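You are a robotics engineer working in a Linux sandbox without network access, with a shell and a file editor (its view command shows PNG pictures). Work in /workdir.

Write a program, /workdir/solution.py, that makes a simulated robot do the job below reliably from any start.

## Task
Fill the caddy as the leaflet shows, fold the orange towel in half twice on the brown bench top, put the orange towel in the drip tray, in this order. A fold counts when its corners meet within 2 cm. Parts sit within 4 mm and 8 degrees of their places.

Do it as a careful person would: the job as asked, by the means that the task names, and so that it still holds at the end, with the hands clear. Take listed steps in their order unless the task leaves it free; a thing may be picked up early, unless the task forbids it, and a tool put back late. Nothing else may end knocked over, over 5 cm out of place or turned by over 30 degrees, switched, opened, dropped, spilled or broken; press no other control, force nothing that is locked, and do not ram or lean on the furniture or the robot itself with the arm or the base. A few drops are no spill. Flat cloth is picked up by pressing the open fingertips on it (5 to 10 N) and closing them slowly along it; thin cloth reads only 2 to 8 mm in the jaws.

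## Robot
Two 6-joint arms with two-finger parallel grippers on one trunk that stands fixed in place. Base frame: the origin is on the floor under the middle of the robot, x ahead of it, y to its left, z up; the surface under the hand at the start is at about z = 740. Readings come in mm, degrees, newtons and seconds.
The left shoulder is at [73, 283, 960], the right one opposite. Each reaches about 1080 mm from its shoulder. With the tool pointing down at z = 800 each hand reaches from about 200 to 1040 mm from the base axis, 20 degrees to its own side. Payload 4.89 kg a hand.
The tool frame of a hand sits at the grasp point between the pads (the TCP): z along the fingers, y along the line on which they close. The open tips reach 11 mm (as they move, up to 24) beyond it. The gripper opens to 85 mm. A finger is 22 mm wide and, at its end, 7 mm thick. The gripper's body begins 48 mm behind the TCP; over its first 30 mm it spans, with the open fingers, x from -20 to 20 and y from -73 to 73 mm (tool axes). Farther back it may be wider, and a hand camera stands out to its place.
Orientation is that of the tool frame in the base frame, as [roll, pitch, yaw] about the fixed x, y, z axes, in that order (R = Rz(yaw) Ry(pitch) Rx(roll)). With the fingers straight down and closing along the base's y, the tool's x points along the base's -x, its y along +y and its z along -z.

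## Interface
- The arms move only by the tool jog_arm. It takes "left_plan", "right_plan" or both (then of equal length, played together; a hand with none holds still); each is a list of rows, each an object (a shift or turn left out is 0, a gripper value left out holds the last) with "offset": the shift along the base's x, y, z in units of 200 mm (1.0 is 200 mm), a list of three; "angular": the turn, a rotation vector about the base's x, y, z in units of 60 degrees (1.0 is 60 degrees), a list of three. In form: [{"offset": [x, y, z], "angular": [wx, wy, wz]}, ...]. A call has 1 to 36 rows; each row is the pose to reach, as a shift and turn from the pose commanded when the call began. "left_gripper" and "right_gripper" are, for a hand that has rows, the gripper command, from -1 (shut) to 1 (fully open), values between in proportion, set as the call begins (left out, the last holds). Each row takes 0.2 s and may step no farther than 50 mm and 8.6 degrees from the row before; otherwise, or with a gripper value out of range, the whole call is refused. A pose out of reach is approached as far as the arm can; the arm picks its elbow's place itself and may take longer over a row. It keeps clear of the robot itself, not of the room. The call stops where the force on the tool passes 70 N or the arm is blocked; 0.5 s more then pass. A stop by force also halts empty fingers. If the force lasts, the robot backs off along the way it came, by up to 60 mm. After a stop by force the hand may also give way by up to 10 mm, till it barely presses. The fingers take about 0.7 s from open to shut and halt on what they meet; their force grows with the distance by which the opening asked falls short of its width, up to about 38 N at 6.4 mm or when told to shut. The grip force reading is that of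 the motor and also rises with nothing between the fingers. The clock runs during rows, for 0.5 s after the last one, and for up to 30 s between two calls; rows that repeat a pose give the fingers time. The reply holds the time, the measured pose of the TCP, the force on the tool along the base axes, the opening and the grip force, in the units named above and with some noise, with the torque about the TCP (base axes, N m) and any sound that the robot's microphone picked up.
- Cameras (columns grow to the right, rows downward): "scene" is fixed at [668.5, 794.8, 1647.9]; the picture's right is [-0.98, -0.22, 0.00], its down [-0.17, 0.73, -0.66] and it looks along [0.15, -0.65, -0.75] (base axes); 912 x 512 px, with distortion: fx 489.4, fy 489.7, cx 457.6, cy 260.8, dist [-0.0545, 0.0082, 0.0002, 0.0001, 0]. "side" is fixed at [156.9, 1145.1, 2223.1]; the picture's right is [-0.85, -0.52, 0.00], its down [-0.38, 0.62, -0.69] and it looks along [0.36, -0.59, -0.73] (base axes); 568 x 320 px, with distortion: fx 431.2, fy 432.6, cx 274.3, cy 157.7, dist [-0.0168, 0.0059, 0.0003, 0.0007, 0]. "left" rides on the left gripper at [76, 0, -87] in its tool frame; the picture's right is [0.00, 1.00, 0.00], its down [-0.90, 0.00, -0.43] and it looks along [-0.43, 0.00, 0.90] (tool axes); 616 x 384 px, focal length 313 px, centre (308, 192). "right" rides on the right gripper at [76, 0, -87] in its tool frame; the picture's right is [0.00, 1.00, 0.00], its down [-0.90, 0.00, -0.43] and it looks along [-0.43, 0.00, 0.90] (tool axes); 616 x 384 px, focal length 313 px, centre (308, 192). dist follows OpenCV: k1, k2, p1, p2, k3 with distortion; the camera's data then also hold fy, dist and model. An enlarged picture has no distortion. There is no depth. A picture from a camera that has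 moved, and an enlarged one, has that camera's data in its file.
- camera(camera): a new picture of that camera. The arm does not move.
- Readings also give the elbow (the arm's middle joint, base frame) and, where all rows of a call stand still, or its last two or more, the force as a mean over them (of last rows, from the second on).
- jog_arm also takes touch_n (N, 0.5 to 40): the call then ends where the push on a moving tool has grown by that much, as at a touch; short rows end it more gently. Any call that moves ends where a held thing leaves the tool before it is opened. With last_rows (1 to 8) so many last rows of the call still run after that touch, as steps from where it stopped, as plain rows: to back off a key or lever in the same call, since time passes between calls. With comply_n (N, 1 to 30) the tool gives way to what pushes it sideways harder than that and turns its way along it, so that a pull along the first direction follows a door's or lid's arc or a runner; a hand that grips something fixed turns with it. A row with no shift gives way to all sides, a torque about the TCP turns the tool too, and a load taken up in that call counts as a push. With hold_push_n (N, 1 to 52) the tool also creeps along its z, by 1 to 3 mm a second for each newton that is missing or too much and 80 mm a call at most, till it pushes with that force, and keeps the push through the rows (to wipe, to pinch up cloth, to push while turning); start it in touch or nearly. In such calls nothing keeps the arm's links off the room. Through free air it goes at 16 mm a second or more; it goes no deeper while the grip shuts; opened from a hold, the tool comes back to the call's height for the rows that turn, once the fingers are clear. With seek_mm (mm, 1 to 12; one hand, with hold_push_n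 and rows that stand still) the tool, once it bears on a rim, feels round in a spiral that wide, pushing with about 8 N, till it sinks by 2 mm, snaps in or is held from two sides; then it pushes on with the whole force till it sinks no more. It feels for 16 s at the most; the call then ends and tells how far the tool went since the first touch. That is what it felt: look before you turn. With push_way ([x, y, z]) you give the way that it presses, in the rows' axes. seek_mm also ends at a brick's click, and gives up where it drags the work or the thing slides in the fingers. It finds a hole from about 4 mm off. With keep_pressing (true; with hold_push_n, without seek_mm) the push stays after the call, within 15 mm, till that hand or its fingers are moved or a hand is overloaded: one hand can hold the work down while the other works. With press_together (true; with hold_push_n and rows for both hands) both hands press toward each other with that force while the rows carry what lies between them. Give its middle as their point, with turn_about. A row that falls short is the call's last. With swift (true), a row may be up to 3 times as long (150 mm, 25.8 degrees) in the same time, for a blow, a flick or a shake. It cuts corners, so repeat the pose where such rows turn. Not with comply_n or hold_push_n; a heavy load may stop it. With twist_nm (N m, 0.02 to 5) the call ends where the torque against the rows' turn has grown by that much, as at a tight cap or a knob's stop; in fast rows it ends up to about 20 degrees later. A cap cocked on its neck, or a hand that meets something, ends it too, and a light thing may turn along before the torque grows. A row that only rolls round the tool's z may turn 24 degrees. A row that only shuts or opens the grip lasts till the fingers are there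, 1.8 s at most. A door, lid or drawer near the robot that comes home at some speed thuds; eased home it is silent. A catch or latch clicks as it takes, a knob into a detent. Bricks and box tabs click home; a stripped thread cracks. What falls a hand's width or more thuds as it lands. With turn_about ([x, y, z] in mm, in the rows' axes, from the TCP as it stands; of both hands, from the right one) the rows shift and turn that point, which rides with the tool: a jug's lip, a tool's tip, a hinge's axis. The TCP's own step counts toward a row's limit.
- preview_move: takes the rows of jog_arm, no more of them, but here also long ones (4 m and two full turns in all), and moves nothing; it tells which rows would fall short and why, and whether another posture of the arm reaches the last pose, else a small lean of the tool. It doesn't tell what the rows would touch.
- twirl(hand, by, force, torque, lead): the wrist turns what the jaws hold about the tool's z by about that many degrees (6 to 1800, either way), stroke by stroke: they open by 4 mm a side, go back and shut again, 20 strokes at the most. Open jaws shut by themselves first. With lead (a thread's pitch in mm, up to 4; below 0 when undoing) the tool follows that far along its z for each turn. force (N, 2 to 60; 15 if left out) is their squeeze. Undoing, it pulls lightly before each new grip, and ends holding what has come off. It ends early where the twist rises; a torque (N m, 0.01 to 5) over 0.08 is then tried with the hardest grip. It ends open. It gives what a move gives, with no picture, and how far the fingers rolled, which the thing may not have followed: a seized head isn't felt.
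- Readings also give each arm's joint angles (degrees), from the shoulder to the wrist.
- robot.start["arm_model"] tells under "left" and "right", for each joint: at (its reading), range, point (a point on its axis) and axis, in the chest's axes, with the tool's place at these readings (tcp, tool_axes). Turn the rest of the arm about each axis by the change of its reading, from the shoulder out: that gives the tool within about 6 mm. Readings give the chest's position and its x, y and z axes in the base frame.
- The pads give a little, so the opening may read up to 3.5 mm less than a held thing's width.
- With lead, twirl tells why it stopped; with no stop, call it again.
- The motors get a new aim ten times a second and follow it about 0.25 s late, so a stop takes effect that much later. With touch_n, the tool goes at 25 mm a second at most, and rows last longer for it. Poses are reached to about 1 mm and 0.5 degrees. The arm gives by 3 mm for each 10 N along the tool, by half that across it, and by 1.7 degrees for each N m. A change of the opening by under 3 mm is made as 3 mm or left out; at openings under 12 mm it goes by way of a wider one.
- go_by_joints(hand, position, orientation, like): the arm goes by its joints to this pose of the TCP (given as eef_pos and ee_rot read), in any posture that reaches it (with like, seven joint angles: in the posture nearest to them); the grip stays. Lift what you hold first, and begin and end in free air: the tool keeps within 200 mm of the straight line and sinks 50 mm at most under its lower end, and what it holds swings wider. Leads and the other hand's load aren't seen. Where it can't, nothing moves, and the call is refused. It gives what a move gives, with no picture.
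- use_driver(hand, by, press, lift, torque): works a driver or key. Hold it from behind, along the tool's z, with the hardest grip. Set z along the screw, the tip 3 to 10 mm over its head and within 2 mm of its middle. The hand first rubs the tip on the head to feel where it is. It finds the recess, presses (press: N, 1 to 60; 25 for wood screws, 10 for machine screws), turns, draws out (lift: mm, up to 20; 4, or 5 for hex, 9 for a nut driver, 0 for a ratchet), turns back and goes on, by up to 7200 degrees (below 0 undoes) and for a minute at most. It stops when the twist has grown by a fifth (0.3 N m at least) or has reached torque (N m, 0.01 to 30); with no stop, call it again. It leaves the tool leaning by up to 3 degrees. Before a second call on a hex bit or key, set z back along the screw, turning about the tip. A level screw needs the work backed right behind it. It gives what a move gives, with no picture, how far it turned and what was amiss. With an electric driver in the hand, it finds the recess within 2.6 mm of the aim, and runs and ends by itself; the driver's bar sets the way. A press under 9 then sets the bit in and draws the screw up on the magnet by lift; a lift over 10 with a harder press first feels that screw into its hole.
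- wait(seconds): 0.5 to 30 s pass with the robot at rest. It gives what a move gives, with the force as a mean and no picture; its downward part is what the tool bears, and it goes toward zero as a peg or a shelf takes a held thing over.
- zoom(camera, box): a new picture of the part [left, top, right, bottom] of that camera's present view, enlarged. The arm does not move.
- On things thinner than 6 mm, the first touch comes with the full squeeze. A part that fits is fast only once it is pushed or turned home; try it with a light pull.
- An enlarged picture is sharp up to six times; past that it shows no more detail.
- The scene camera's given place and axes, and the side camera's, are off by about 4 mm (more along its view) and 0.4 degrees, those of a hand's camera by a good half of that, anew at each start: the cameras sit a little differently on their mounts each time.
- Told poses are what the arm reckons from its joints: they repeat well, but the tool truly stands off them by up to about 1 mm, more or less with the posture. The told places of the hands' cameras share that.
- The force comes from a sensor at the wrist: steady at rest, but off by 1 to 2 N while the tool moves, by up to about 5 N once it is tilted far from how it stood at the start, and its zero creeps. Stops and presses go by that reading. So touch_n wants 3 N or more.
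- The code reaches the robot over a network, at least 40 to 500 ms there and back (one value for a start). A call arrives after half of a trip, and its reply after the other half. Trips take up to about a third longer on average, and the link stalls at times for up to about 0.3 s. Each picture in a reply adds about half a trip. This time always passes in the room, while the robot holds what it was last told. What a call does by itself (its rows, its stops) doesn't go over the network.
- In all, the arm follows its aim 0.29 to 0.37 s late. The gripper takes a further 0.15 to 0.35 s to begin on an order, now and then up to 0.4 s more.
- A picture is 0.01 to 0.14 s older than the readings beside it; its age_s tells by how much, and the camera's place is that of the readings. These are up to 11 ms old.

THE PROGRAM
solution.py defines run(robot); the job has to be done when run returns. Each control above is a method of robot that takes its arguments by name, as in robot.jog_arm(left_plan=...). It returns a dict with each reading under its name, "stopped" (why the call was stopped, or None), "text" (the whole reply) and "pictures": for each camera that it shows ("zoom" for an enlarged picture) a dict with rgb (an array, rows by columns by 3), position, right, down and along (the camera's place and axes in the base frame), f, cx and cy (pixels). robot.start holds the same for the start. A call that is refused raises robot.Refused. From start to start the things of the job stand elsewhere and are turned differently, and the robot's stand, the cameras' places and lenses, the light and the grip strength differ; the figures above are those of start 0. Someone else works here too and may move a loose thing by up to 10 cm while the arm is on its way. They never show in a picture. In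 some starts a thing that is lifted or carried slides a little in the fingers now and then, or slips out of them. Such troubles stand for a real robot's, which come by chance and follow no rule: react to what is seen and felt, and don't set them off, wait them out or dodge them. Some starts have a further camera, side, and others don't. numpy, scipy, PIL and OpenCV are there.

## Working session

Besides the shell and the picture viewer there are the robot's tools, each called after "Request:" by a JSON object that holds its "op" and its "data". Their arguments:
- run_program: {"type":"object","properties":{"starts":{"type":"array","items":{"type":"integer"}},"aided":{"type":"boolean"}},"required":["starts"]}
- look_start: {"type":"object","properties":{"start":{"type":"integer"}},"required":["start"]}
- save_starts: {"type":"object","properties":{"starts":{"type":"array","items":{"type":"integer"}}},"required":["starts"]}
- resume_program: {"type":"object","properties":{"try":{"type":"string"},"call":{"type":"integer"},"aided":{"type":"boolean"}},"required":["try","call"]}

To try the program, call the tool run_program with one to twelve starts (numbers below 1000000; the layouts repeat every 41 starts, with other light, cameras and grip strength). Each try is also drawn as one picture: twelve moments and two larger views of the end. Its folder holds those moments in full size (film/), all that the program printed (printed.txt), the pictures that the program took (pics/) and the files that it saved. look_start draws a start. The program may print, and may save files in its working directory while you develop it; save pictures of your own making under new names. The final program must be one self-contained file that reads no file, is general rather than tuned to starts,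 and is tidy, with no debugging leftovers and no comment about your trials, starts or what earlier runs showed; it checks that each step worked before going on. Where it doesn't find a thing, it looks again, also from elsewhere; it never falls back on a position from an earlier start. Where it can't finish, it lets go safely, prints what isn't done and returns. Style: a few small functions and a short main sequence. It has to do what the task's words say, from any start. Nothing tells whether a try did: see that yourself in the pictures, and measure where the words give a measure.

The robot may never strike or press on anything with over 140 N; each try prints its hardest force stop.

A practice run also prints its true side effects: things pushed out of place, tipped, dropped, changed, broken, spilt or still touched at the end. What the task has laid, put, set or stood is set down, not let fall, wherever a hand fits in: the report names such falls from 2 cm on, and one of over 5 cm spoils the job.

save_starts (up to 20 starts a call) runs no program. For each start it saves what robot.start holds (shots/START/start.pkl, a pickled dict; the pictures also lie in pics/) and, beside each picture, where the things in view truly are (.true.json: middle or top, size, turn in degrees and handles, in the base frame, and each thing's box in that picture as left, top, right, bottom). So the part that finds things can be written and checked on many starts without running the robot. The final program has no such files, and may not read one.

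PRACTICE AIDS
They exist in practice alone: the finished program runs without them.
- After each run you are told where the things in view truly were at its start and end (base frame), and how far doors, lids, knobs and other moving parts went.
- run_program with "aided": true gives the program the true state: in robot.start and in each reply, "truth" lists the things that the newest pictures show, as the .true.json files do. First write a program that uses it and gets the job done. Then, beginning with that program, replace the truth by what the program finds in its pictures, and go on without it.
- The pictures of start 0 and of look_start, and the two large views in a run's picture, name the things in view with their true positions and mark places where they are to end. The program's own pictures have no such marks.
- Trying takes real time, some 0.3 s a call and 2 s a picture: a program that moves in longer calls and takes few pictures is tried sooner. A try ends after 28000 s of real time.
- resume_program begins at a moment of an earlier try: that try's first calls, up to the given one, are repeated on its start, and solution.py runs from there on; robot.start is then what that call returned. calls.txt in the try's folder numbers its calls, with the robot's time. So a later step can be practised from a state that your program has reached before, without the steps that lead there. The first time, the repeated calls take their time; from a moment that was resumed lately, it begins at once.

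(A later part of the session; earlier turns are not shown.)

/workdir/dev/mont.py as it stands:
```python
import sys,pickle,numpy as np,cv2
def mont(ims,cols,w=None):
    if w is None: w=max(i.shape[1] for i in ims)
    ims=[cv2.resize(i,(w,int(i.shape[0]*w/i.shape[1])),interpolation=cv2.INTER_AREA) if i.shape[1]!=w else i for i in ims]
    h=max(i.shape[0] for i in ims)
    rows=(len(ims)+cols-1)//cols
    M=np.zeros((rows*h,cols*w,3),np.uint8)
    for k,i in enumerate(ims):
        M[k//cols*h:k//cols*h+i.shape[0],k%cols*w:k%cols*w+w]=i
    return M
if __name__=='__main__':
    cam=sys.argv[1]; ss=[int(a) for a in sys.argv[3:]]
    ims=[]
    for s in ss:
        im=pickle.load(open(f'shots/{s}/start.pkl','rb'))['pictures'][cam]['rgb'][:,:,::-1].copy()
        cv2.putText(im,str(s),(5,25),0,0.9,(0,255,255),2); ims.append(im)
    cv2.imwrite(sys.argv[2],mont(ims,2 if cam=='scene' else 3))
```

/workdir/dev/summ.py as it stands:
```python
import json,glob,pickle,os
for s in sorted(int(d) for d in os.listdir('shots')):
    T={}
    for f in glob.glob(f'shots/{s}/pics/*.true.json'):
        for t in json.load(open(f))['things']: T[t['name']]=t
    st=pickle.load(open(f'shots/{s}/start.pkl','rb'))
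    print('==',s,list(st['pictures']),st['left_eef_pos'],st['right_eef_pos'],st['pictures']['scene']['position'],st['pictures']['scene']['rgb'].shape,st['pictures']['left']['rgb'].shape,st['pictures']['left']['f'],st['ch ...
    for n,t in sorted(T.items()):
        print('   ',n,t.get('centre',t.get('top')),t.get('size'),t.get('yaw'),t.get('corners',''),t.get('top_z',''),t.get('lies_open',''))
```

View /workdir/v/m1.png

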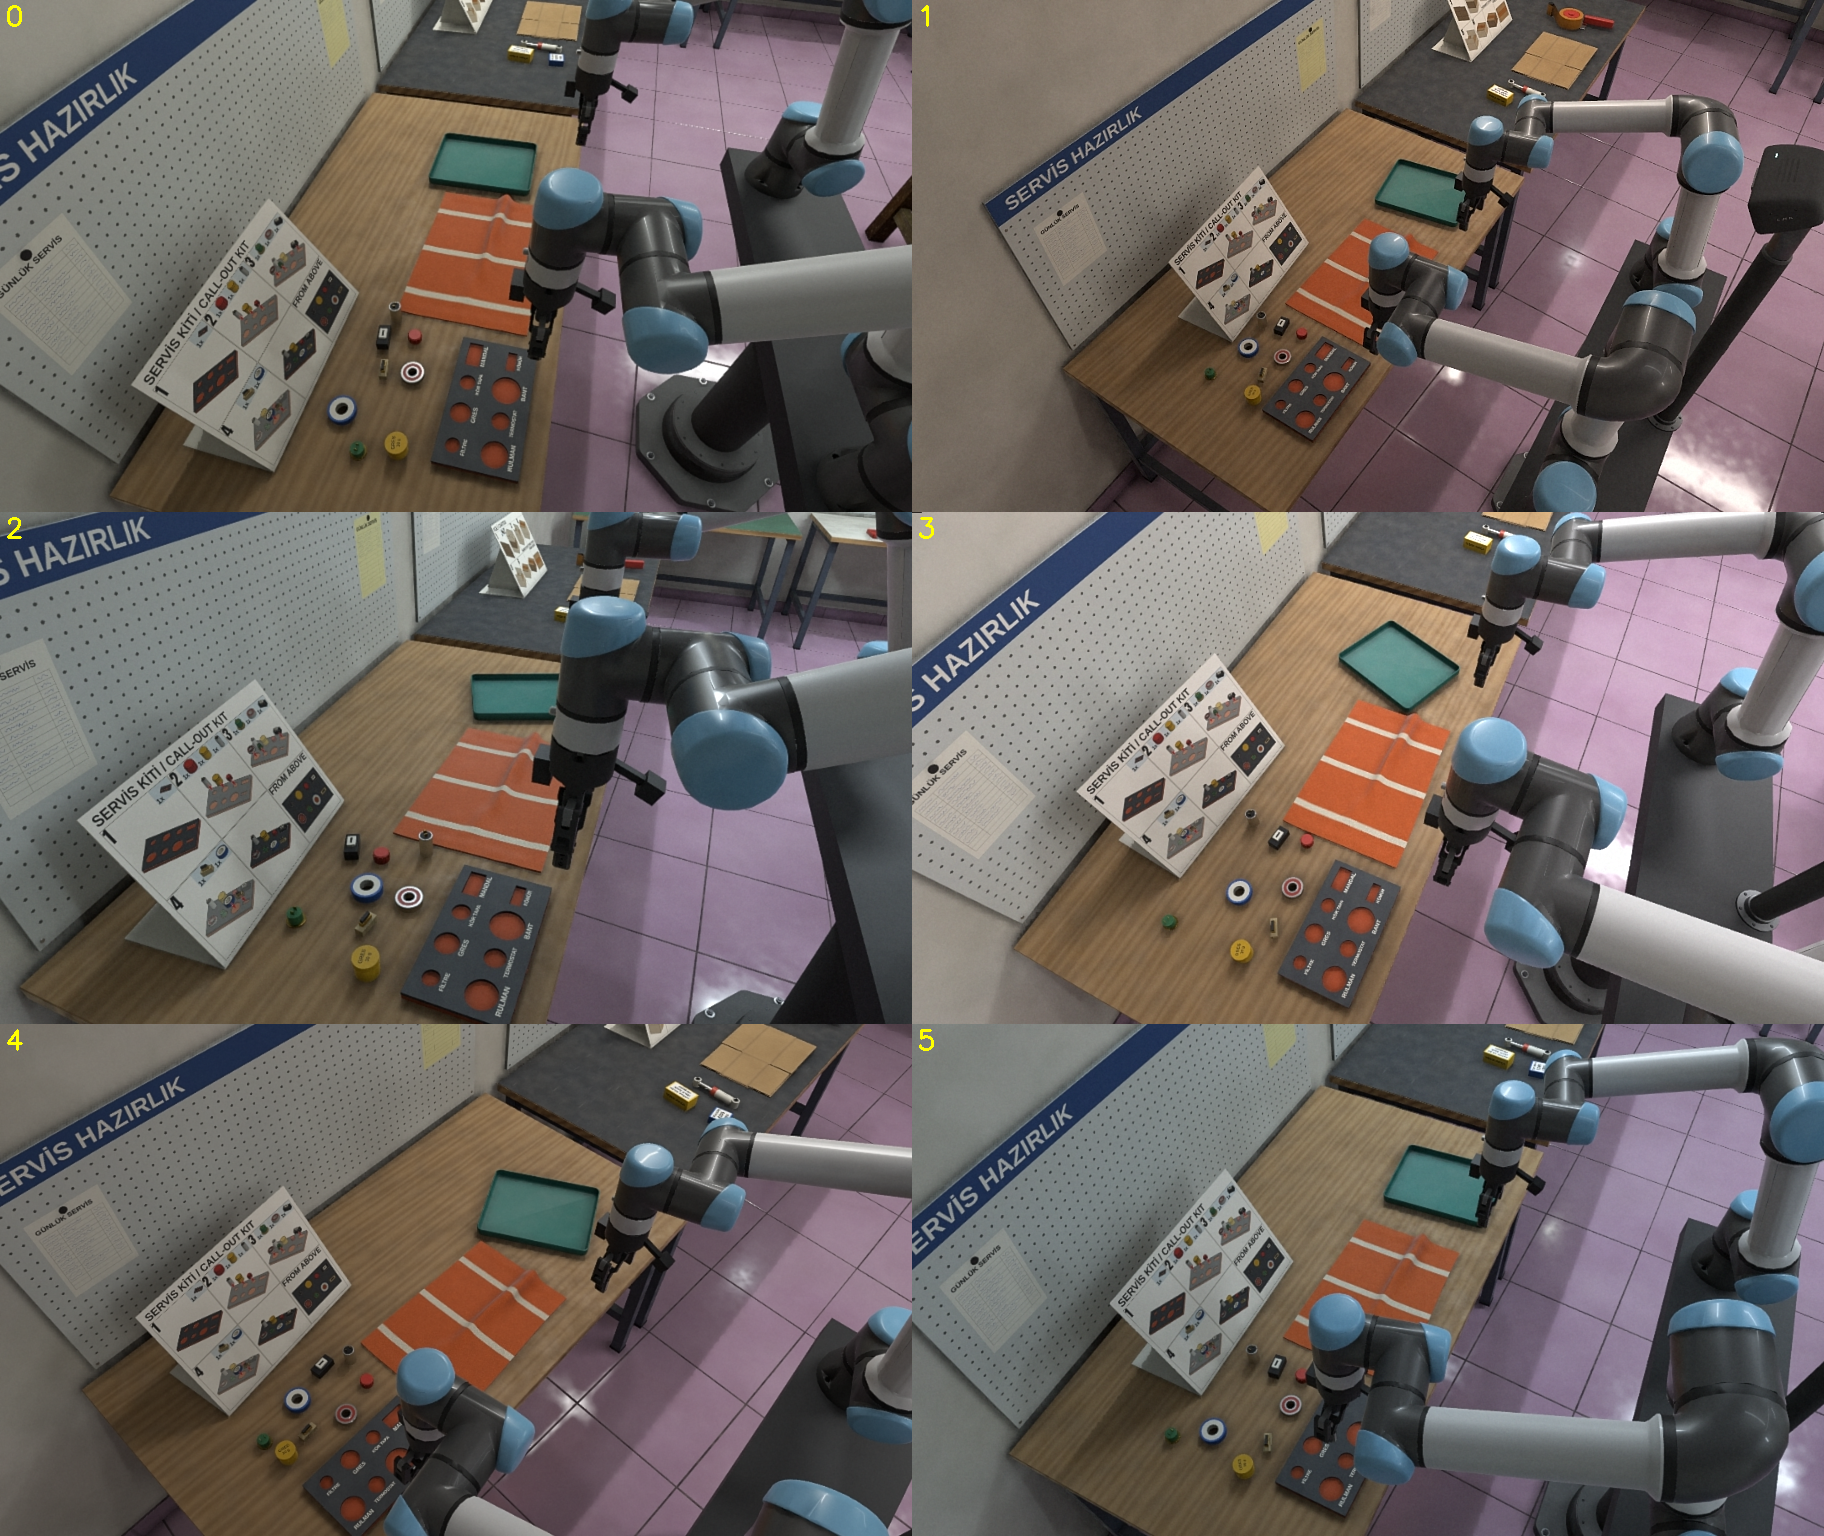

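View /workdir/v/m2.png

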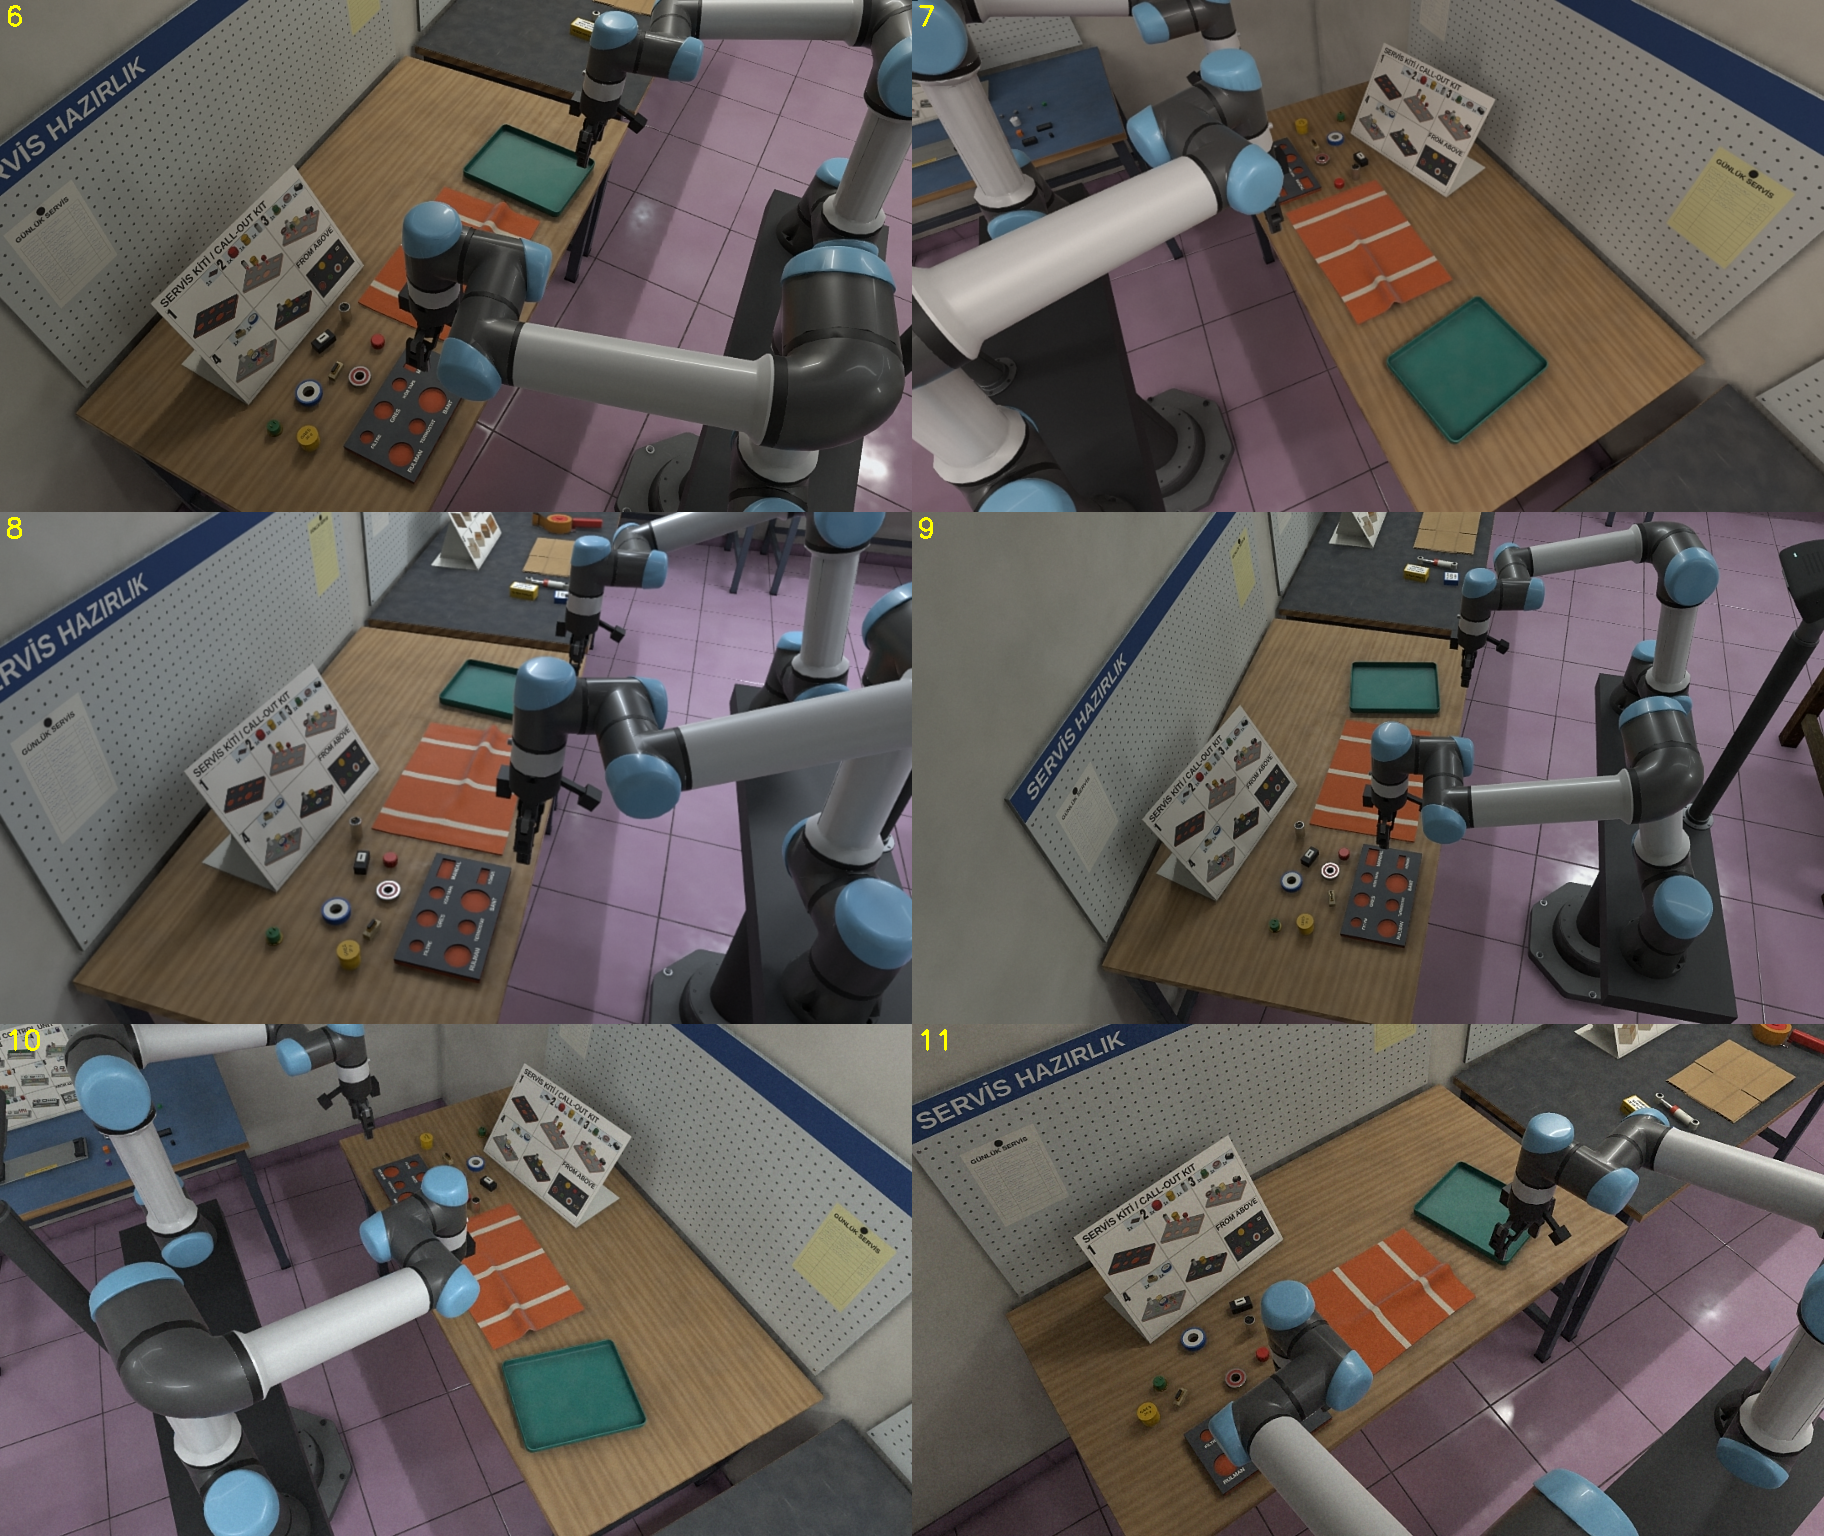

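```bash
cd /workdir; python3 dev/summ.py > v/summ.txt; grep '==' v/summ.txt | cut -c1-150; grep -E 'caddy' v/summ.txt | sort | uniq -c;  grep -E 'towel' v/summ.txt | sort | uniq -c; grep -E 'drip \[' v/summ.txt | awk '{print $2,$3,$7}' | tr '\n' ';'; grep -E 'bench' v/summ.txt | sort | uniq -c
```

```text
== 0 ['scene', 'right', 'left', 'side'] [644.6, 339.9, 989.0] [613.1, -195.0, 1020.1] [ 668.5  794.8 1647.9] (512, 912, 3) (384, 616, 3) 313.4 [0.0, -
== 1 ['scene', 'right', 'left', 'side'] [535.4, 325.3, 1068.2] [546.3, -124.3, 1053.9] [ 123.3 1046.3 2270.5] (512, 912, 3) (384, 616, 3) 313.4 [0.0, 
== 2 ['scene', 'right', 'left', 'side'] [605.5, 355.8, 988.8] [666.6, -180.0, 996.7] [ 563.   884.1 1459.7] (512, 912, 3) (384, 616, 3) 313.4 [-0.0, 0
== 3 ['scene', 'right', 'left', 'side'] [550.1, 261.8, 1080.4] [624.5, -210.1, 1015.9] [ 549.   607.1 1806.4] (512, 912, 3) (384, 616, 3) 313.4 [0.1, 
== 4 ['scene', 'right', 'left', 'side'] [564.0, 349.6, 1003.6] [542.8, -140.5, 1044.0] [ 249.7  624.5 2048.6] (512, 912, 3) (384, 616, 3) 313.4 [0.0, 
== 5 ['scene', 'right', 'left', 'side'] [665.8, 424.9, 1031.5] [599.3, -130.6, 1034.5] [ 406.5  845.4 2041.8] (512, 912, 3) (384, 616, 3) 313.4 [-0.1,
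== 6 ['scene', 'right', 'left', 'side'] [637.8, 380.4, 1078.6] [574.6, -179.9, 1066.3] [ 359.4  859.8 1989.2] (512, 912, 3) (384, 616, 3) 313.4 [-0.0,
== 7 ['scene', 'right', 'left', 'side'] [624.7, 315.8, 1035.4] [550.7, -103.9, 1082.1] [ 441.6 -701.2 1694.4] (512, 912, 3) (384, 616, 3) 313.4 [0.0, 
== 8 ['scene', 'right', 'left', 'side'] [578.6, 418.7, 1037.1] [580.4, -199.5, 982.4] [ 496.6 1140.6 1760.2] (512, 912, 3) (384, 616, 3) 313.4 [0.0, 0
== 9 ['scene', 'right', 'left', 'side'] [700.9, 375.4, 1044.8] [586.7, -157.7, 1060.4] [ 564.2 1215.2 2223.6] (512, 912, 3) (384, 616, 3) 313.4 [-0.1,
== 10 ['scene', 'right', 'left', 'side'] [584.3, 350.7, 1059.4] [568.3, -185.0, 1051.2] [ 292.6 -803.4 2011.5] (512, 912, 3) (384, 616, 3) 313.4 [0.1,
== 11 ['scene', 'right', 'left', 'side'] [606.3, 304.0, 997.8] [584.8, -196.3, 1056.8] [ 129.7  530.  2054. ] (512, 912, 3) (384, 616, 3) 313.4 [0.0, 
== 12 ['scene', 'right', 'left', 'side'] [657.8, 433.1, 1052.0] [648.1, -162.1, 1035.8] [1174.9  756.9 1531.7] (512, 912, 3) (384, 616, 3) 313.4 [0.1,
== 13 ['scene', 'right', 'left', 'side'] [611.8, 443.5, 1008.5] [540.6, -148.0, 1050.8] [ 507.3 -737.4 1618.1] (512, 912, 3) (384, 616, 3) 313.4 [0.1,
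== 14 ['scene', 'right', 'left', 'side'] [351.3, 661.5, 1059.1] [528.6, -186.7, 1083.3] [ 485.7  946.1 1634.3] (512, 912, 3) (384, 616, 3) 313.4 [-0.0
== 15 ['scene', 'right', 'left', 'side'] [637.0, 370.1, 1083.3] [599.3, -217.0, 1079.4] [ 452.7 1116.6 1709.8] (512, 912, 3) (384, 616, 3) 313.4 [-0.1
== 16 ['scene', 'right', 'left', 'side'] [645.3, 406.2, 1021.4] [546.8, -125.3, 1009.1] [ 706.5  845.6 1565.6] (512, 912, 3) (384, 616, 3) 313.4 [0.1,
== 17 ['scene', 'right', 'left', 'side'] [647.1, 426.1, 1042.1] [578.6, -128.6, 1068.8] [ 726.5  774.1 1614.2] (512, 912, 3) (384, 616, 3) 313.4 [0.1,
== 18 ['scene', 'right', 'left', 'side'] [561.6, 432.7, 1042.6] [606.8, -149.7, 1060.3] [ 709.2  792.9 1674.6] (512, 912, 3) (384, 616, 3) 313.4 [-0.0
== 19 ['scene', 'right', 'left', 'side'] [657.4, 348.1, 1079.2] [539.4, -151.6, 1042.3] [1221.   976.3 1927.4] (512, 912, 3) (384, 616, 3) 313.4 [0.1,
== 20 ['scene', 'right', 'left', 'side'] [668.6, 337.0, 1013.5] [537.4, -158.4, 1078.9] [ 552.7 -972.5 1833.2] (512, 912, 3) (384, 616, 3) 313.4 [0.1,
== 21 ['scene', 'right', 'left', 'side'] [618.2, 361.6, 1075.9] [534.9, -167.7, 1062.3] [ 299.6  827.8 1434.1] (512, 912, 3) (384, 616, 3) 313.4 [-0.0
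== 22 ['scene', 'right', 'left', 'side'] [635.0, 381.2, 1070.8] [529.9, -183.5, 1044.5] [ 706.   863.  1638.7] (512, 912, 3) (384, 616, 3) 313.4 [-0.1
== 23 ['scene', 'right', 'left', 'side'] [358.1, 661.6, 988.9] [608.2, -164.3, 1061.8] [ 201.6  651.7 1771.8] (512, 912, 3) (384, 616, 3) 313.4 [0.1, 
== 24 ['scene', 'right', 'left', 'side'] [617.6, 453.2, 992.0] [544.0, -135.3, 1068.5] [ 438.7 1004.7 1875.8] (512, 912, 3) (384, 616, 3) 313.4 [0.0, 
== 25 ['scene', 'right', 'left', 'side'] [559.5, 376.8, 1054.3] [641.6, -161.6, 1065.5] [ 432.8 1082.3 1743. ] (512, 912, 3) (384, 616, 3) 313.4 [0.0,
== 26 ['scene', 'right', 'left', 'side'] [634.9, 435.1, 1048.3] [552.3, -95.6, 1082.7] [ 598.  -881.3 1504.1] (512, 912, 3) (384, 616, 3) 313.4 [0.2, 
== 27 ['scene', 'right', 'left', 'side'] [608.1, 376.6, 1069.9] [667.0, -189.2, 1015.5] [  94.2 1149.3 2162.4] (512, 912, 3) (384, 616, 3) 313.4 [0.1,
== 28 ['scene', 'right', 'left', 'side'] [658.8, 401.6, 983.0] [548.1, -118.9, 1065.8] [ 551.7  646.1 1711.5] (512, 912, 3) (384, 616, 3) 313.4 [0.1, 
== 29 ['scene', 'right', 'left', 'side'] [559.4, 376.3, 995.9] [548.4, -114.4, 1057.1] [ 386.1  510.9 1764.4] (512, 912, 3) (384, 616, 3) 313.4 [-0.1,
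     28     spares caddy [710.0, 370.0, 748.0] [270.0, 160.0, 16.0] -90.0   
     28     orange towel [805.0, -15.0, 744.0] None None [[671.0, -225.0, 743.0], [944.0, -225.0, 743.0], [953.0, 192.0, 743.0], [657.0, 194.0, 744.0]] 769.0 0.99
      2     orange towel [805.0, -15.0, 744.0] None None [[671.0, -225.0, 743.0], [945.0, -224.0, 743.0], [953.0, 193.0, 743.0], [657.0, 195.0, 744.0]] 769.0 0.99
[861.0, -369.0, -89.0;[833.0, -435.0, -81.0;[850.0, -425.0, -69.0;[890.0, -392.0, -112.0;[890.0, -401.0, -64.0;[795.0, -433.0, -85.0;[768.0, -381.0, -96.0;[836.0, -435.0, -82.0;[796.0, -415.0, -97.0;[820.0, -398.0, -79.0;[780.0, -415.0, -104.0;[857.0, -420.0, -76.0;[898.0, -391.0, -77.0;[783.0, -401.0, -78.0;[767.0, -426.0, -96.0;[814.0, -416.0, -88.0;[824.0, -403.0, -107.0;[878.0, -381.0, -102.0;[883.0, -408.0, -120.0;[808.0, -418.0, -73.0;[838.0, -379.0, -91.0;[847.0, -397.0, -98.0;[788.0, -433.0, -107.0;[829.0, -430.0, -104.0;[869.0, -403.0, -106.0;[860.0, -409.0, -116.0;[825.0, -419.0, -76.0;[896.0, -377.0, -96.0;[873.0, -434.0, -88.0;[884.0, -426.0, -81.0;     30     brown bench top [960.0, 0.0, 740.0] [1380.0, 730.0] -90.0   
```

```bash
cd /workdir; cat > dev/base.py <<'E'
import numpy as np, cv2, pickle
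from scipy.spatial.transform import Rotation as Rot
def Rdown(yaw=0,pitch=0):
    return (Rot.from_euler('z',yaw,degrees=True)*Rot.from_euler('y',-pitch,degrees=True)*Rot.from_euler('y',180,degrees=True))
class Bot:
    def __init__(s,robot):
        s.r=robot; s.last=robot.start
        s.cmd={h:(np.array(s.last[h+'_eef_pos']),Rot.from_euler('xyz',s.last[h+'_ee_rot'],degrees=True)) for h in('left','right')}
    def move(s,h,p,R=None,step=45,grip=None,hold=0,**kw):
        p0,R0=s.cmd[h]; p=np.array(p,float); R=R0 if R is None else R
        d=p-p0; w=(R*R0.inv()).as_rotvec(degrees=True)
        n=int(max(1,np.ceil(np.linalg.norm(d)/step),np.ceil(np.linalg.norm(w)/8)))
        rows=[dict(offset=list(d*k/n/200),angular=list(w*k/n/60)) for k in list(range(1,n+1))+[n]*hold]
        a={h+'_plan':rows}
        if grip is not None: a[h+'_gripper']=grip
        s.last=s.r.jog_arm(**a,**kw); s.cmd[h]=(p,R)
        return s.last
E
cat dev/base.py > solution.py; cat >> solution.py <<'E'
def run(robot):
    b=Bot(robot)
    r=robot.zoom(camera='scene',box=[120,190,370,480]); print(r['text']); print(list(r['pictures']), {k:(v if k!='rgb' else v.shape) for k,v in r['pictures']['zoom'].items()})
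    r=b.move('left',[800,330,1000],Rdown(0,35)); print(r['text'],list(r['pictures']))
    r=robot.camera(camera='left'); print(r['text'])
    for box in ([150,60,466,260],[150,160,466,360]):
        r=robot.zoom(camera='left',box=box); print({k:(v if k!='rgb' else v.shape) for k,v in r['pictures']['zoom'].items()})
    r=b.move('left',[850,370,950],Rdown(0,0)); print(r['text'])
    r=robot.camera(camera='left')
    r=b.move('left',[930,370,950],Rdown(0,-25)); print(r['text'])
    r=robot.camera(camera='left')
E
```

```text
(no output)
```

Request:
{"op": "run_program", "data": {"starts": [0], "aided": true}}

```text
start 0: the program ran to its end; ended at 6 s after 9 calls; force stops 0; side effects: none; picture: runs/003_start0/film.png
truly, at the start (base frame, mm): mains filter middle [948.0, 212.0, 767.0], turned -92.0 degrees; grease tub middle [856.0, 494.0, 759.0], turned -75.0 degrees; blanking cap middle [892.0, 255.0, 750.0], turned -63.0 degrees; door catch middle [957.0, 272.0, 754.0], turned -80.0 degrees; sealed bearing middle [873.0, 339.0, 747.0], turned -87.0 degrees; thermostat middle [926.0, 515.0, 755.0], turned -87.0 degrees; tape reel middle [983.0, 448.0, 748.0], turned -86.0 degrees; motor brush middle [933.0, 344.0, 754.0], turned -79.0 degrees; orange towel middle [805.0, -15.0, 744.0], its own corners [[671.0, -225.0, 743.0], [944.0, -225.0, 743.0], [953.0, 192.0, 743.0], [657.0, 194.0, 744.0]], 99% lying open; brown bench top top [960.0, 0.0, 740.0], turned -90.0 degrees; drip top [861.0, -369.0, 744.0], turned -89.0 degrees; spares caddy middle [710.0, 370.0, 748.0], turned -90.0 degrees; drip tray middle [861.0, -369.0, 752.0], turned -89.0 degrees
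truly, at the end (base frame, mm): mains filter middle [948.0, 212.0, 767.0], turned -92.0 degrees; grease tub middle [856.0, 494.0, 759.0], turned -75.0 degrees; blanking cap middle [892.0, 255.0, 750.0], turned -63.0 degrees; door catch middle [957.0, 272.0, 754.0], turned -80.0 degrees; sealed bearing middle [873.0, 339.0, 747.0], turned -87.0 degrees; thermostat middle [926.0, 515.0, 755.0], turned -87.0 degrees; tape reel middle [983.0, 448.0, 748.0], turned -86.0 degrees; motor brush middle [933.0, 344.0, 754.0], turned -79.0 degrees; orange towel middle [805.0, -15.0, 744.0], its own corners [[671.0, -225.0, 743.0], [944.0, -225.0, 743.0], [953.0, 192.0, 743.0], [657.0, 194.0, 744.0]], 99% lying open; brown bench top top [960.0, 0.0, 740.0], turned -90.0 degrees; drip top [861.0, -369.0, 744.0], turned -89.0 degrees; spares caddy middle [710.0, 370.0, 748.0], turned -90.0 degrees; leaflet middle [1154.0, 375.0, 873.0], turned -91.0 degrees; drip tray middle [861.0, -369.0, 752.0], turned -89.0 degrees
-0.01]
right_gripper_width: 85.2
right_grip_force: 0.1
right_joint angles: [9.2, 14.3, 0.0, 91.9, 106.3, 90.0, 9.3]
right_elbow: [163.1, -396.0, 1372.0]
left joints allow a turn about the tool's z of: [170.0, -170.0]
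chest position: [0.1, -0.0, 960.2]
chest axes: [[1.0, 0.0, -0.0001], [0.0, 1.0, 0.0], [0.0001, 0.0, 1.0]] []
taken
{'position': array([ 688.2,  329.6, 1027.9]), 'right': array([-0.0017,  1.    ,  0.0021]), 'down': array([ 0.495 , -0.001 ,  0.8689]), 'along': array([ 0.8689,  0.0025, -0.495 ]), 'f': 601.7, 'cx': 308.0, 'cy': 253.4, 'age_s': 0.122, 'rgb': (384, 616, 3)}
{'position': array([ 688.1,  329.6, 1027.8]), 'right': array([-0.0016,  1.    ,  0.0021]), 'down': array([ 0.4944, -0.001 ,  0.8692]), 'along': array([ 0.8692,  0.0024, -0.4944]), 'f': 601.7, 'cx': 308.0, 'cy': 61.4, 'age_s': 0.112, 'rgb': (384, 616, 3)}
time: 3.9
left_eef_pos: [849.4, 370.0, 950.2]
left_ee_rot: [179.9, -0.1, -180.0]
left_contact_force: [-0.3, -0.1, 0.6]
left_ft_torque: [0.0, -0.05, 0.02]
left_gripper_width: 85.2
left_grip_force: 0.0
left_joint angles: [-6.1, 43.9, 0.0, 56.9, 100.7, 90.1, -6.1]
left_elbow: [353.9, 443.9, 1266.0]
right_eef_pos: [613.1, -195.0, 1020.1]
right_ee_rot: [-180.0, 0.1, 179.9]
right_contact_force: [0.1, -0.1, 0.6]
right_ft_torque: [0.01, 0.02, 0.0]
right_gripper_width: 85.2
right_grip_force: 0.0
right_joint angles: [9.2, 14.3, 0.0, 91.9, 106.3, 90.0, 9.3]
right_elbow: [163.1, -396.0, 1372.0]
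left joints allow a turn about the tool's z of: [160.0, -180.0]
chest position: [0.1, -0.0, 960.2]
chest axes: [[1.0, 0.0, 0.0], [0.0, 1.0, 0.0], [0.0, 0.0, 1.0]]
time: 5.5
left_eef_pos: [890.9, 370.3, 950.1]
left_ee_rot: [179.9, -12.8, -180.0]
left_contact_force: [-0.4, 0.0, 0.7]
left_ft_torque: [0.0, -0.07, 0.01]
left_gripper_width: 85.2
left_grip_force: 0.1
left_joint angles: [-5.4, 71.1, 0.0, 2.5, 60.9, 91.4, -5.3]
left_elbow: [461.0, 451.0, 1098.1]
left hand out of reach, approached as far as the arm can: row 3 (row 3: joint 3 at its end (1 is at the shoulder); short by 19.0 mm and 6.0 degrees)
right_eef_pos: [613.2, -194.8, 1019.9]
right_ee_rot: [-180.0, 0.1, 179.9]
right_contact_force: [-0.8, -0.9, 0.8]
right_ft_torque: [0.11, -0.11, -0.01]
right_gripper_width: 85.2
right_grip_force: 0.1
right_joint angles: [9.2, 14.4, 0.0, 91.9, 106.3, 90.0, 9.3]
right_elbow: [163.1, -396.0, 1372.0]
left joints allow a turn about the tool's z of: [170.0, -180.0]
chest position: [0.0, -0.0, 960.2]
chest axes: [[1.0, 0.0, 0.0], [0.0, 1.0, 0.0], [0.0, 0.0, 1.0]]
```

```bash
cd /workdir; ls -R runs/003_start0; cat runs/003_start0/calls.txt; head -c 2500 runs/003_start0/printed.txt
```

```text
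runs/003_start0:
calls.txt
film
film.png
pics
printed.txt
solution.py

runs/003_start0/film:
00_0s.png
01_0s.png
02_0s.png
03_6s.png
04_6s.png
05_6s.png
06_6s.png
07_6s.png
08_6s.png
09_6s.png
10_6s.png
11_6s.png

runs/003_start0/pics:
000_left.json
000_left.png
000_right.json
000_right.png
000_scene.json
000_scene.png
000_side.json
000_side.png
001_zoom.json
001_zoom.png
003_left.json
003_left.png
004_zoom.json
004_zoom.png
005_zoom.json
005_zoom.png
007_left.json
007_left.png
010_left.json
010_left.png
1 0.1 s zoom
2 1.9 s jog_arm
3 1.9 s camera
4 2.0 s zoom
5 2.1 s zoom
6 3.9 s jog_arm
7 3.9 s camera
8 5.5 s jog_arm
9 5.6 s camera
1.71 times; it has an f, cx and cy of its own
['zoom'] {'position': array([ 668.5,  794.8, 1647.9]), 'right': array([-0.9754, -0.2205,  0.    ]), 'down': array([-0.1651,  0.7304, -0.6627]), 'along': array([ 0.1461, -0.6464, -0.7489]), 'f': 839.1, 'cx': 831.1, 'cy': 124.6, 'age_s': 0.134, 'rgb': (514, 912, 3)}
time: 1.9
left_eef_pos: [799.2, 329.9, 1000.1]
left_ee_rot: [179.9, 34.7, -180.0]
left_contact_force: [-0.9, 1.1, -1.0]
left_ft_torque: [-0.11, -0.2, -0.06]
left_gripper_width: 85.2
left_grip_force: 0.0
left_joint angles: [-4.2, 24.5, 0.0, 96.9, 156.1, 87.8, -3.4]
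left_elbow: [237.0, 425.9, 1347.0]
right_eef_pos: [613.1, -195.0, 1020.1]
right_ee_rot: [-180.0, 0.1, 179.9]
right_contact_force: [0.0, -0.2, 0.2]
right_ft_torque: [0.03, 0.01, -0.01]
right_gripper_width: 85.2
right_grip_force: 0.1
right_joint angles: [9.2, 14.3, 0.0, 91.9, 106.3, 90.0, 9.3]
right_elbow: [163.1, -396.0, 1372.0]
left joints allow a turn about the tool's z of: [170.0, -170.0]
chest position: [0.1, -0.0, 960.2]
chest axes: [[1.0, 0.0, -0.0001], [0.0, 1.0, 0.0], [0.0001, 0.0, 1.0]] []
taken
{'position': array([ 688.2,  329.6, 1027.9]), 'right': array([-0.0017,  1.    ,  0.0021]), 'down': array([ 0.495 , -0.001 ,  0.8689]), 'along': array([ 0.8689,  0.0025, -0.495 ]), 'f': 601.7, 'cx': 308.0, 'cy': 253.4, 'age_s': 0.122, 'rgb': (384, 616, 3)}
{'position': array([ 688.1,  329.6, 1027.8]), 'right': array([-0.0016,  1.    ,  0.0021]), 'down': array([ 0.4944, -0.001 ,  0.8692]), 'along': array([ 0.8692,  0.0024, -0.4944]), 'f': 601.7, 'cx': 308.0, 'cy': 61.4, 'age_s': 0.112, 'rgb': (384, 616, 3)}
time: 3.9
left_eef_pos: [849.4, 370.0, 950.2]
left_ee_rot: [179.9, -0.1, -180.0]
left_contact_force: [-0.3, -0.1, 0.6]
left_ft_torque: [0.0, -0.05, 0.02]
left_gripper_width: 85.2
left_grip_force: 0.0
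left_joint angles: [-6.1, 43.9, 0.0, 56.9, 100.7, 90.1, -6.1]
left_elbow: [353.9, 443.9, 1266.0]
right_eef_pos: [613.1, -195.0, 1020.1]
right_ee_rot: [-180.0, 0.1, 179.9]
right_contact_force: [0.1, -0.1, 0.6]
right_ft_torque: [0.01, 0.02, 0.0]
right_gripper_width: 85.2
right_grip_force: 0.0
right_joint angles: [9.2, 14.3, 0.0, 91.9, 106.3, 90.0, 9.3]
right_elbow: [163.1, -396.0, 1372.0]
left joints allow a turn about the tool's z of: [160.0, -180.0]
chest position: [0.1, -0.0, 960.2]
chest axes: [[1.0, 0.0, 0.0], [0.0, 1.0, 0.0], [0.0, 0.0, 1.0]]
time: 5.5
left_eef_pos: [890.9, 370.3, 950.1]
left_ee_rot: [179.9, -12.8, -180.0]
left_contact_force: [-0.4, 0.0, 0.7]
left_ft_torque: [0.0, -0.07, 0.0
```

View /workdir/runs/003_start0/pics/004_zoom.png

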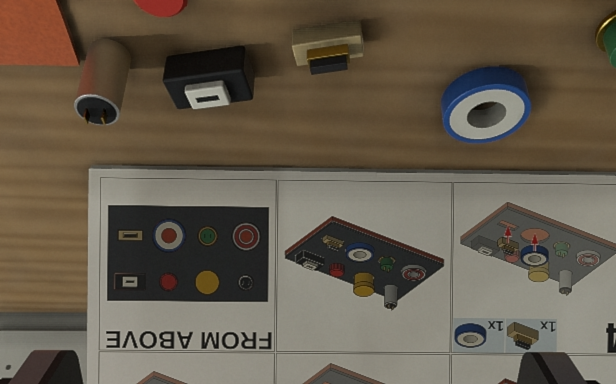

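View /workdir/runs/003_start0/pics/001_zoom.png

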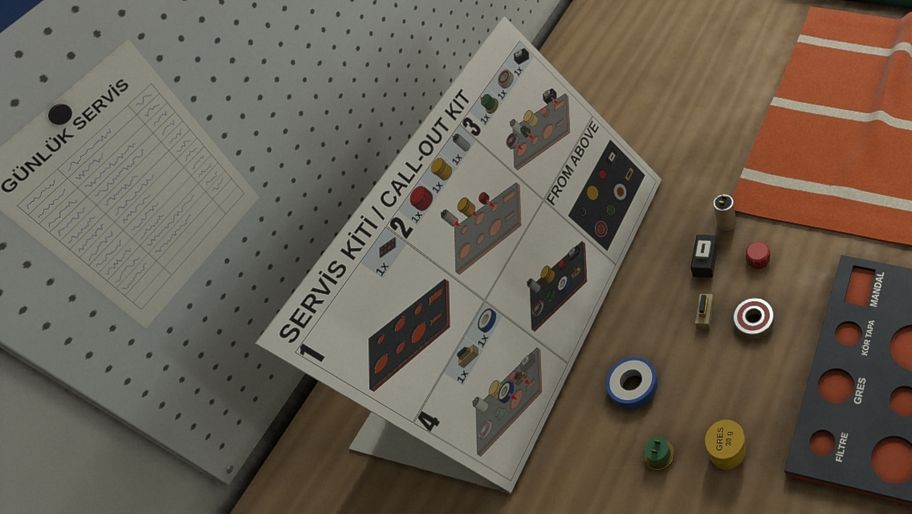

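View /workdir/runs/003_start0/pics/007_left.png

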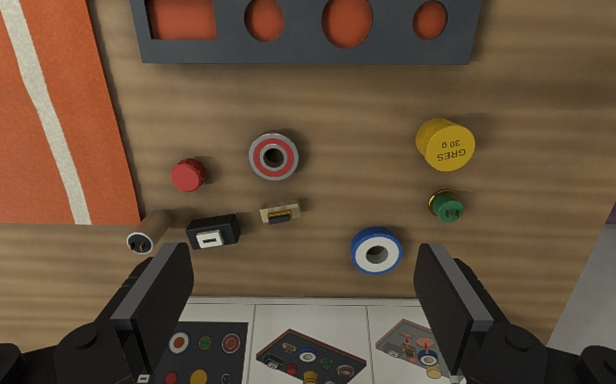

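View /workdir/runs/003_start0/pics/010_left.png

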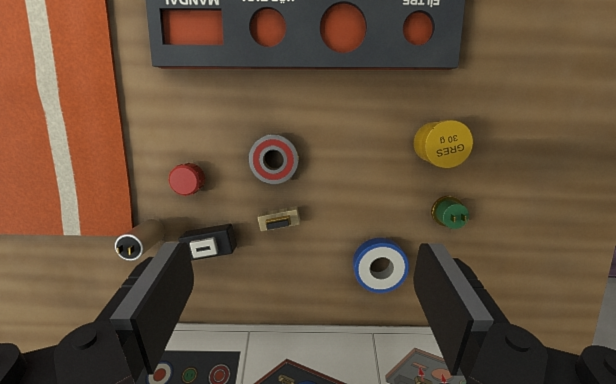

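```bash
cd /workdir; cat dev/base.py > solution.py; cat >> solution.py <<'E'
def proj(p,P):
    d=np.array(P,float)-p['position']; z=d@p['along']
    return np.array([p['cx']+p['f']*(d@p['right'])/z,p['cy']+p['f']*(d@p['down'])/z])
def run(robot):
    b=Bot(robot)
    r=b.move('left',[850,375,1090],Rdown(0,35),hold=2)
    r=robot.camera(camera='left')
    for box in ([170,90,300,171],[245,90,375,171],[315,90,445,171],[150,150,290,237],[240,150,380,237],[320,150,460,237]):
        r=robot.zoom(camera='left',box=box)
    r=b.move('left',[850,375,1040],Rdown(0,60),hold=2)
    r=robot.camera(camera='left')
    for box in ([150,100,466,297],[150,150,310,250],[228,150,388,250],[306,150,466,250]):
        r=robot.zoom(camera='left',box=box)
    r=b.move('left',[900,370,900],Rdown(0,0),hold=2)
    r=robot.camera(camera='left'); p=r['pictures']['left']
    for t in r['truth']:
        if 'centre' in t and 'size' in t and t['size'][0]<70:
            u,v=proj(p,t['centre'])
            try: robot.zoom(camera='left',box=[int(u-64),int(v-40),int(u+64),int(v+40)])
            except robot.Refused as e: print(e)
    print(r['truth'])
    r=b.move('left',[730,370,900],Rdown(0,-15),hold=2)
    r=robot.camera(camera='left')
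E
```

```text
(no output)
```

Request:
{"op": "run_program", "data": {"starts": [0], "aided": true}}

```text
start 0: the program ran to its end; ended at 11 s after 26 calls; force stops 0; side effects: none; picture: runs/004_start0/film.png
truly, at the start (base frame, mm): mains filter middle [948.0, 212.0, 767.0], turned -92.0 degrees; grease tub middle [856.0, 494.0, 759.0], turned -75.0 degrees; blanking cap middle [892.0, 255.0, 750.0], turned -63.0 degrees; door catch middle [957.0, 272.0, 754.0], turned -80.0 degrees; sealed bearing middle [873.0, 339.0, 747.0], turned -87.0 degrees; thermostat middle [926.0, 515.0, 755.0], turned -87.0 degrees; tape reel middle [983.0, 448.0, 748.0], turned -86.0 degrees; motor brush middle [933.0, 344.0, 754.0], turned -79.0 degrees; orange towel middle [805.0, -15.0, 744.0], its own corners [[671.0, -225.0, 743.0], [944.0, -225.0, 743.0], [953.0, 192.0, 743.0], [657.0, 194.0, 744.0]], 99% lying open; brown bench top top [960.0, 0.0, 740.0], turned -90.0 degrees; drip top [861.0, -369.0, 744.0], turned -89.0 degrees; spares caddy middle [710.0, 370.0, 748.0], turned -90.0 degrees; drip tray middle [861.0, -369.0, 752.0], turned -89.0 degrees
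truly, at the end (base frame, mm): mains filter middle [948.0, 212.0, 767.0], turned -92.0 degrees; grease tub middle [856.0, 494.0, 759.0], turned -75.0 degrees; blanking cap middle [892.0, 255.0, 750.0], turned -63.0 degrees; door catch middle [957.0, 272.0, 754.0], turned -80.0 degrees; sealed bearing middle [873.0, 339.0, 747.0], turned -87.0 degrees; thermostat middle [926.0, 515.0, 755.0], turned -87.0 degrees; tape reel middle [983.0, 448.0, 748.0], turned -86.0 degrees; motor brush middle [933.0, 344.0, 754.0], turned -79.0 degrees; orange towel middle [805.0, -15.0, 744.0], its own corners [[671.0, -225.0, 743.0], [944.0, -225.0, 743.0], [953.0, 192.0, 743.0], [657.0, 194.0, 744.0]], 99% lying open; brown bench top top [960.0, 0.0, 740.0], turned -90.0 degrees; drip top [861.0, -369.0, 744.0], turned -89.0 degrees; spares caddy middle [710.0, 370.0, 748.0], turned -90.0 degrees; drip tray middle [861.0, -369.0, 752.0], turned -89.0 degrees; leaflet middle [1154.0, 375.0, 873.0], turned -91.0 degrees
[{'name': 'mains filter', 'centre': [948.0, 212.0, 767.0], 'size': [25.0, 25.0, 54.0], 'yaw': -92.0, 'tilt': 0, 'foot_top_z': [740.0, 794.0]}, {'name': 'grease tub', 'centre': [856.0, 494.0, 759.0], 'size': [41.0, 41.0, 37.0], 'yaw': -75.0, 'tilt': 0, 'foot_top_z': [740.0, 777.0]}, {'name': 'blanking cap', 'centre': [892.0, 255.0, 750.0], 'size': [29.0, 29.0, 20.0], 'yaw': -63.0, 'tilt': 0, 'foot_top_z': [740.0, 760.0]}, {'name': 'door catch', 'centre': [957.0, 272.0, 754.0], 'size': [50.0, 26.0, 28.0], 'yaw': -80.0, 'tilt': 0, 'foot_top_z': [740.0, 768.0]}, {'name': 'sealed bearing', 'centre': [873.0, 339.0, 747.0], 'size': [47.0, 47.0, 14.0], 'yaw': -87.0, 'tilt': 0, 'foot_top_z': [740.0, 754.0]}, {'name': 'thermostat', 'centre': [926.0, 515.0, 755.0], 'size': [32.0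, 32.0, 30.0], 'yaw': -87.0, 'tilt': 0, 'foot_top_z': [740.0, 770.0]}, {'name': 'tape reel', 'centre': [983.0, 448.0, 748.0], 'size': [55.0, 55.0, 17.0], 'yaw': -86.0, 'tilt': 0, 'foot_top_z': [740.0, 757.0]}, {'name': 'motor brush', 'centre': [933.0, 344.0, 754.0], 'size': [40.0, 16.0, 28.0], 'yaw': -79.0, 'tilt': 0, 'foot_top_z': [740.0, 768.0]}, {'name': 'orange towel', 'centre': [805.0, -15.0, 744.0], 'corners': [[671.0, -225.0, 743.0], [944.0, -225.0, 743.0], [953.0, 192.0, 743.0], [657.0, 194.0, 744.0]], 'top_z': 769.0, 'own_corners': [[671.0, -225.0, 743.0], [944.0, -225.0, 743.0], [953.0, 192.0, 743.0], [657.0, 194.0, 744.0]], 'lies_open': 0.99}, {'name': 'brown bench top', 'top': [960.0, 0.0, 740.0], 'size': [1380.0, 730.0], 'yaw': -90.0}, {'name': 'drip', 'top': [861.0, -369.0, 744.0], 'size': [224.0, 284.0], 'yaw': -89.0}, {'name': 'spares caddy', 'centre': [710.0, 370.0, 748.0], 'size': [270.0, 160.0, 16.0], 'yaw': -90.0, 'tilt': 0, 'foot_top_z': [740.0, 756.0]}, {'name': 'leaflet', 'centre': [1154.0, 375.0, 873.0], 'size': [420.0, 193.0, 265.0], 'yaw': -91.0, 'tilt': 0, 'foot_top_z': [740.0, 1005.0]}, {'name': 'drip tray', 'centre': [861.0, -369.0, 752.0], 'size': [230.0, 290.0, 25.0], 'yaw': -89.0, 'tilt': 0, 'foot_top_z': [740.0, 765.0]}]
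```

```bash
cd /workdir; ls runs/004_start0/pics/*.png; cat > dev/m.py <<'E'
import sys,cv2,os
sys.path.insert(0,'/workdir/dev')
from mont import mont
# usage: m.py out cols width flip files...
out,cols,w,flip=sys.argv[1],int(sys.argv[2]),int(sys.argv[3]),int(sys.argv[4])
ims=[]
for f in sys.argv[5:]:
    im=cv2.imread(f)
    if flip: im=im[::-1,::-1].copy()
    if w and im.shape[1]!=w: im=cv2.resize(im,(w,int(im.shape[0]*w/im.shape[1])),interpolation=cv2.INTER_AREA if w<im.shape[1] else cv2.INTER_CUBIC)
    p=f.split('/'); lab=(p[-3][-10:]+' ' if len(p)>2 else '')+os.path.basename(f)[:-4]
    cv2.putText(im,lab,(3,14),0,0.45,(0,255,255),1); ims.append(im)
cv2.imwrite(out,mont(ims,cols))
E
cd runs/004_start0/pics; F=$(ls *.png | grep -v ^000); python3 /workdir/dev/m.py /workdir/v/a.png 3 616 1 $(echo "$F" | head -12); python3 /workdir/dev/m.py /workdir/v/b.png 3 616 1 $(echo "$F" | tail -n +13)
```

```text
runs/004_start0/pics/000_left.png
runs/004_start0/pics/000_right.png
runs/004_start0/pics/000_scene.png
runs/004_start0/pics/000_side.png
runs/004_start0/pics/002_left.png
runs/004_start0/pics/003_zoom.png
runs/004_start0/pics/004_zoom.png
runs/004_start0/pics/005_zoom.png
runs/004_start0/pics/006_zoom.png
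runs/004_start0/pics/007_zoom.png
runs/004_start0/pics/008_zoom.png
runs/004_start0/pics/010_left.png
runs/004_start0/pics/011_zoom.png
runs/004_start0/pics/013_zoom.png
runs/004_start0/pics/014_zoom.png
runs/004_start0/pics/015_zoom.png
runs/004_start0/pics/017_left.png
runs/004_start0/pics/018_zoom.png
runs/004_start0/pics/019_zoom.png
runs/004_start0/pics/020_zoom.png
runs/004_start0/pics/021_zoom.png
runs/004_start0/pics/022_zoom.png
runs/004_start0/pics/023_zoom.png
runs/004_start0/pics/024_zoom.png
runs/004_start0/pics/025_zoom.png
runs/004_start0/pics/028_left.png
```

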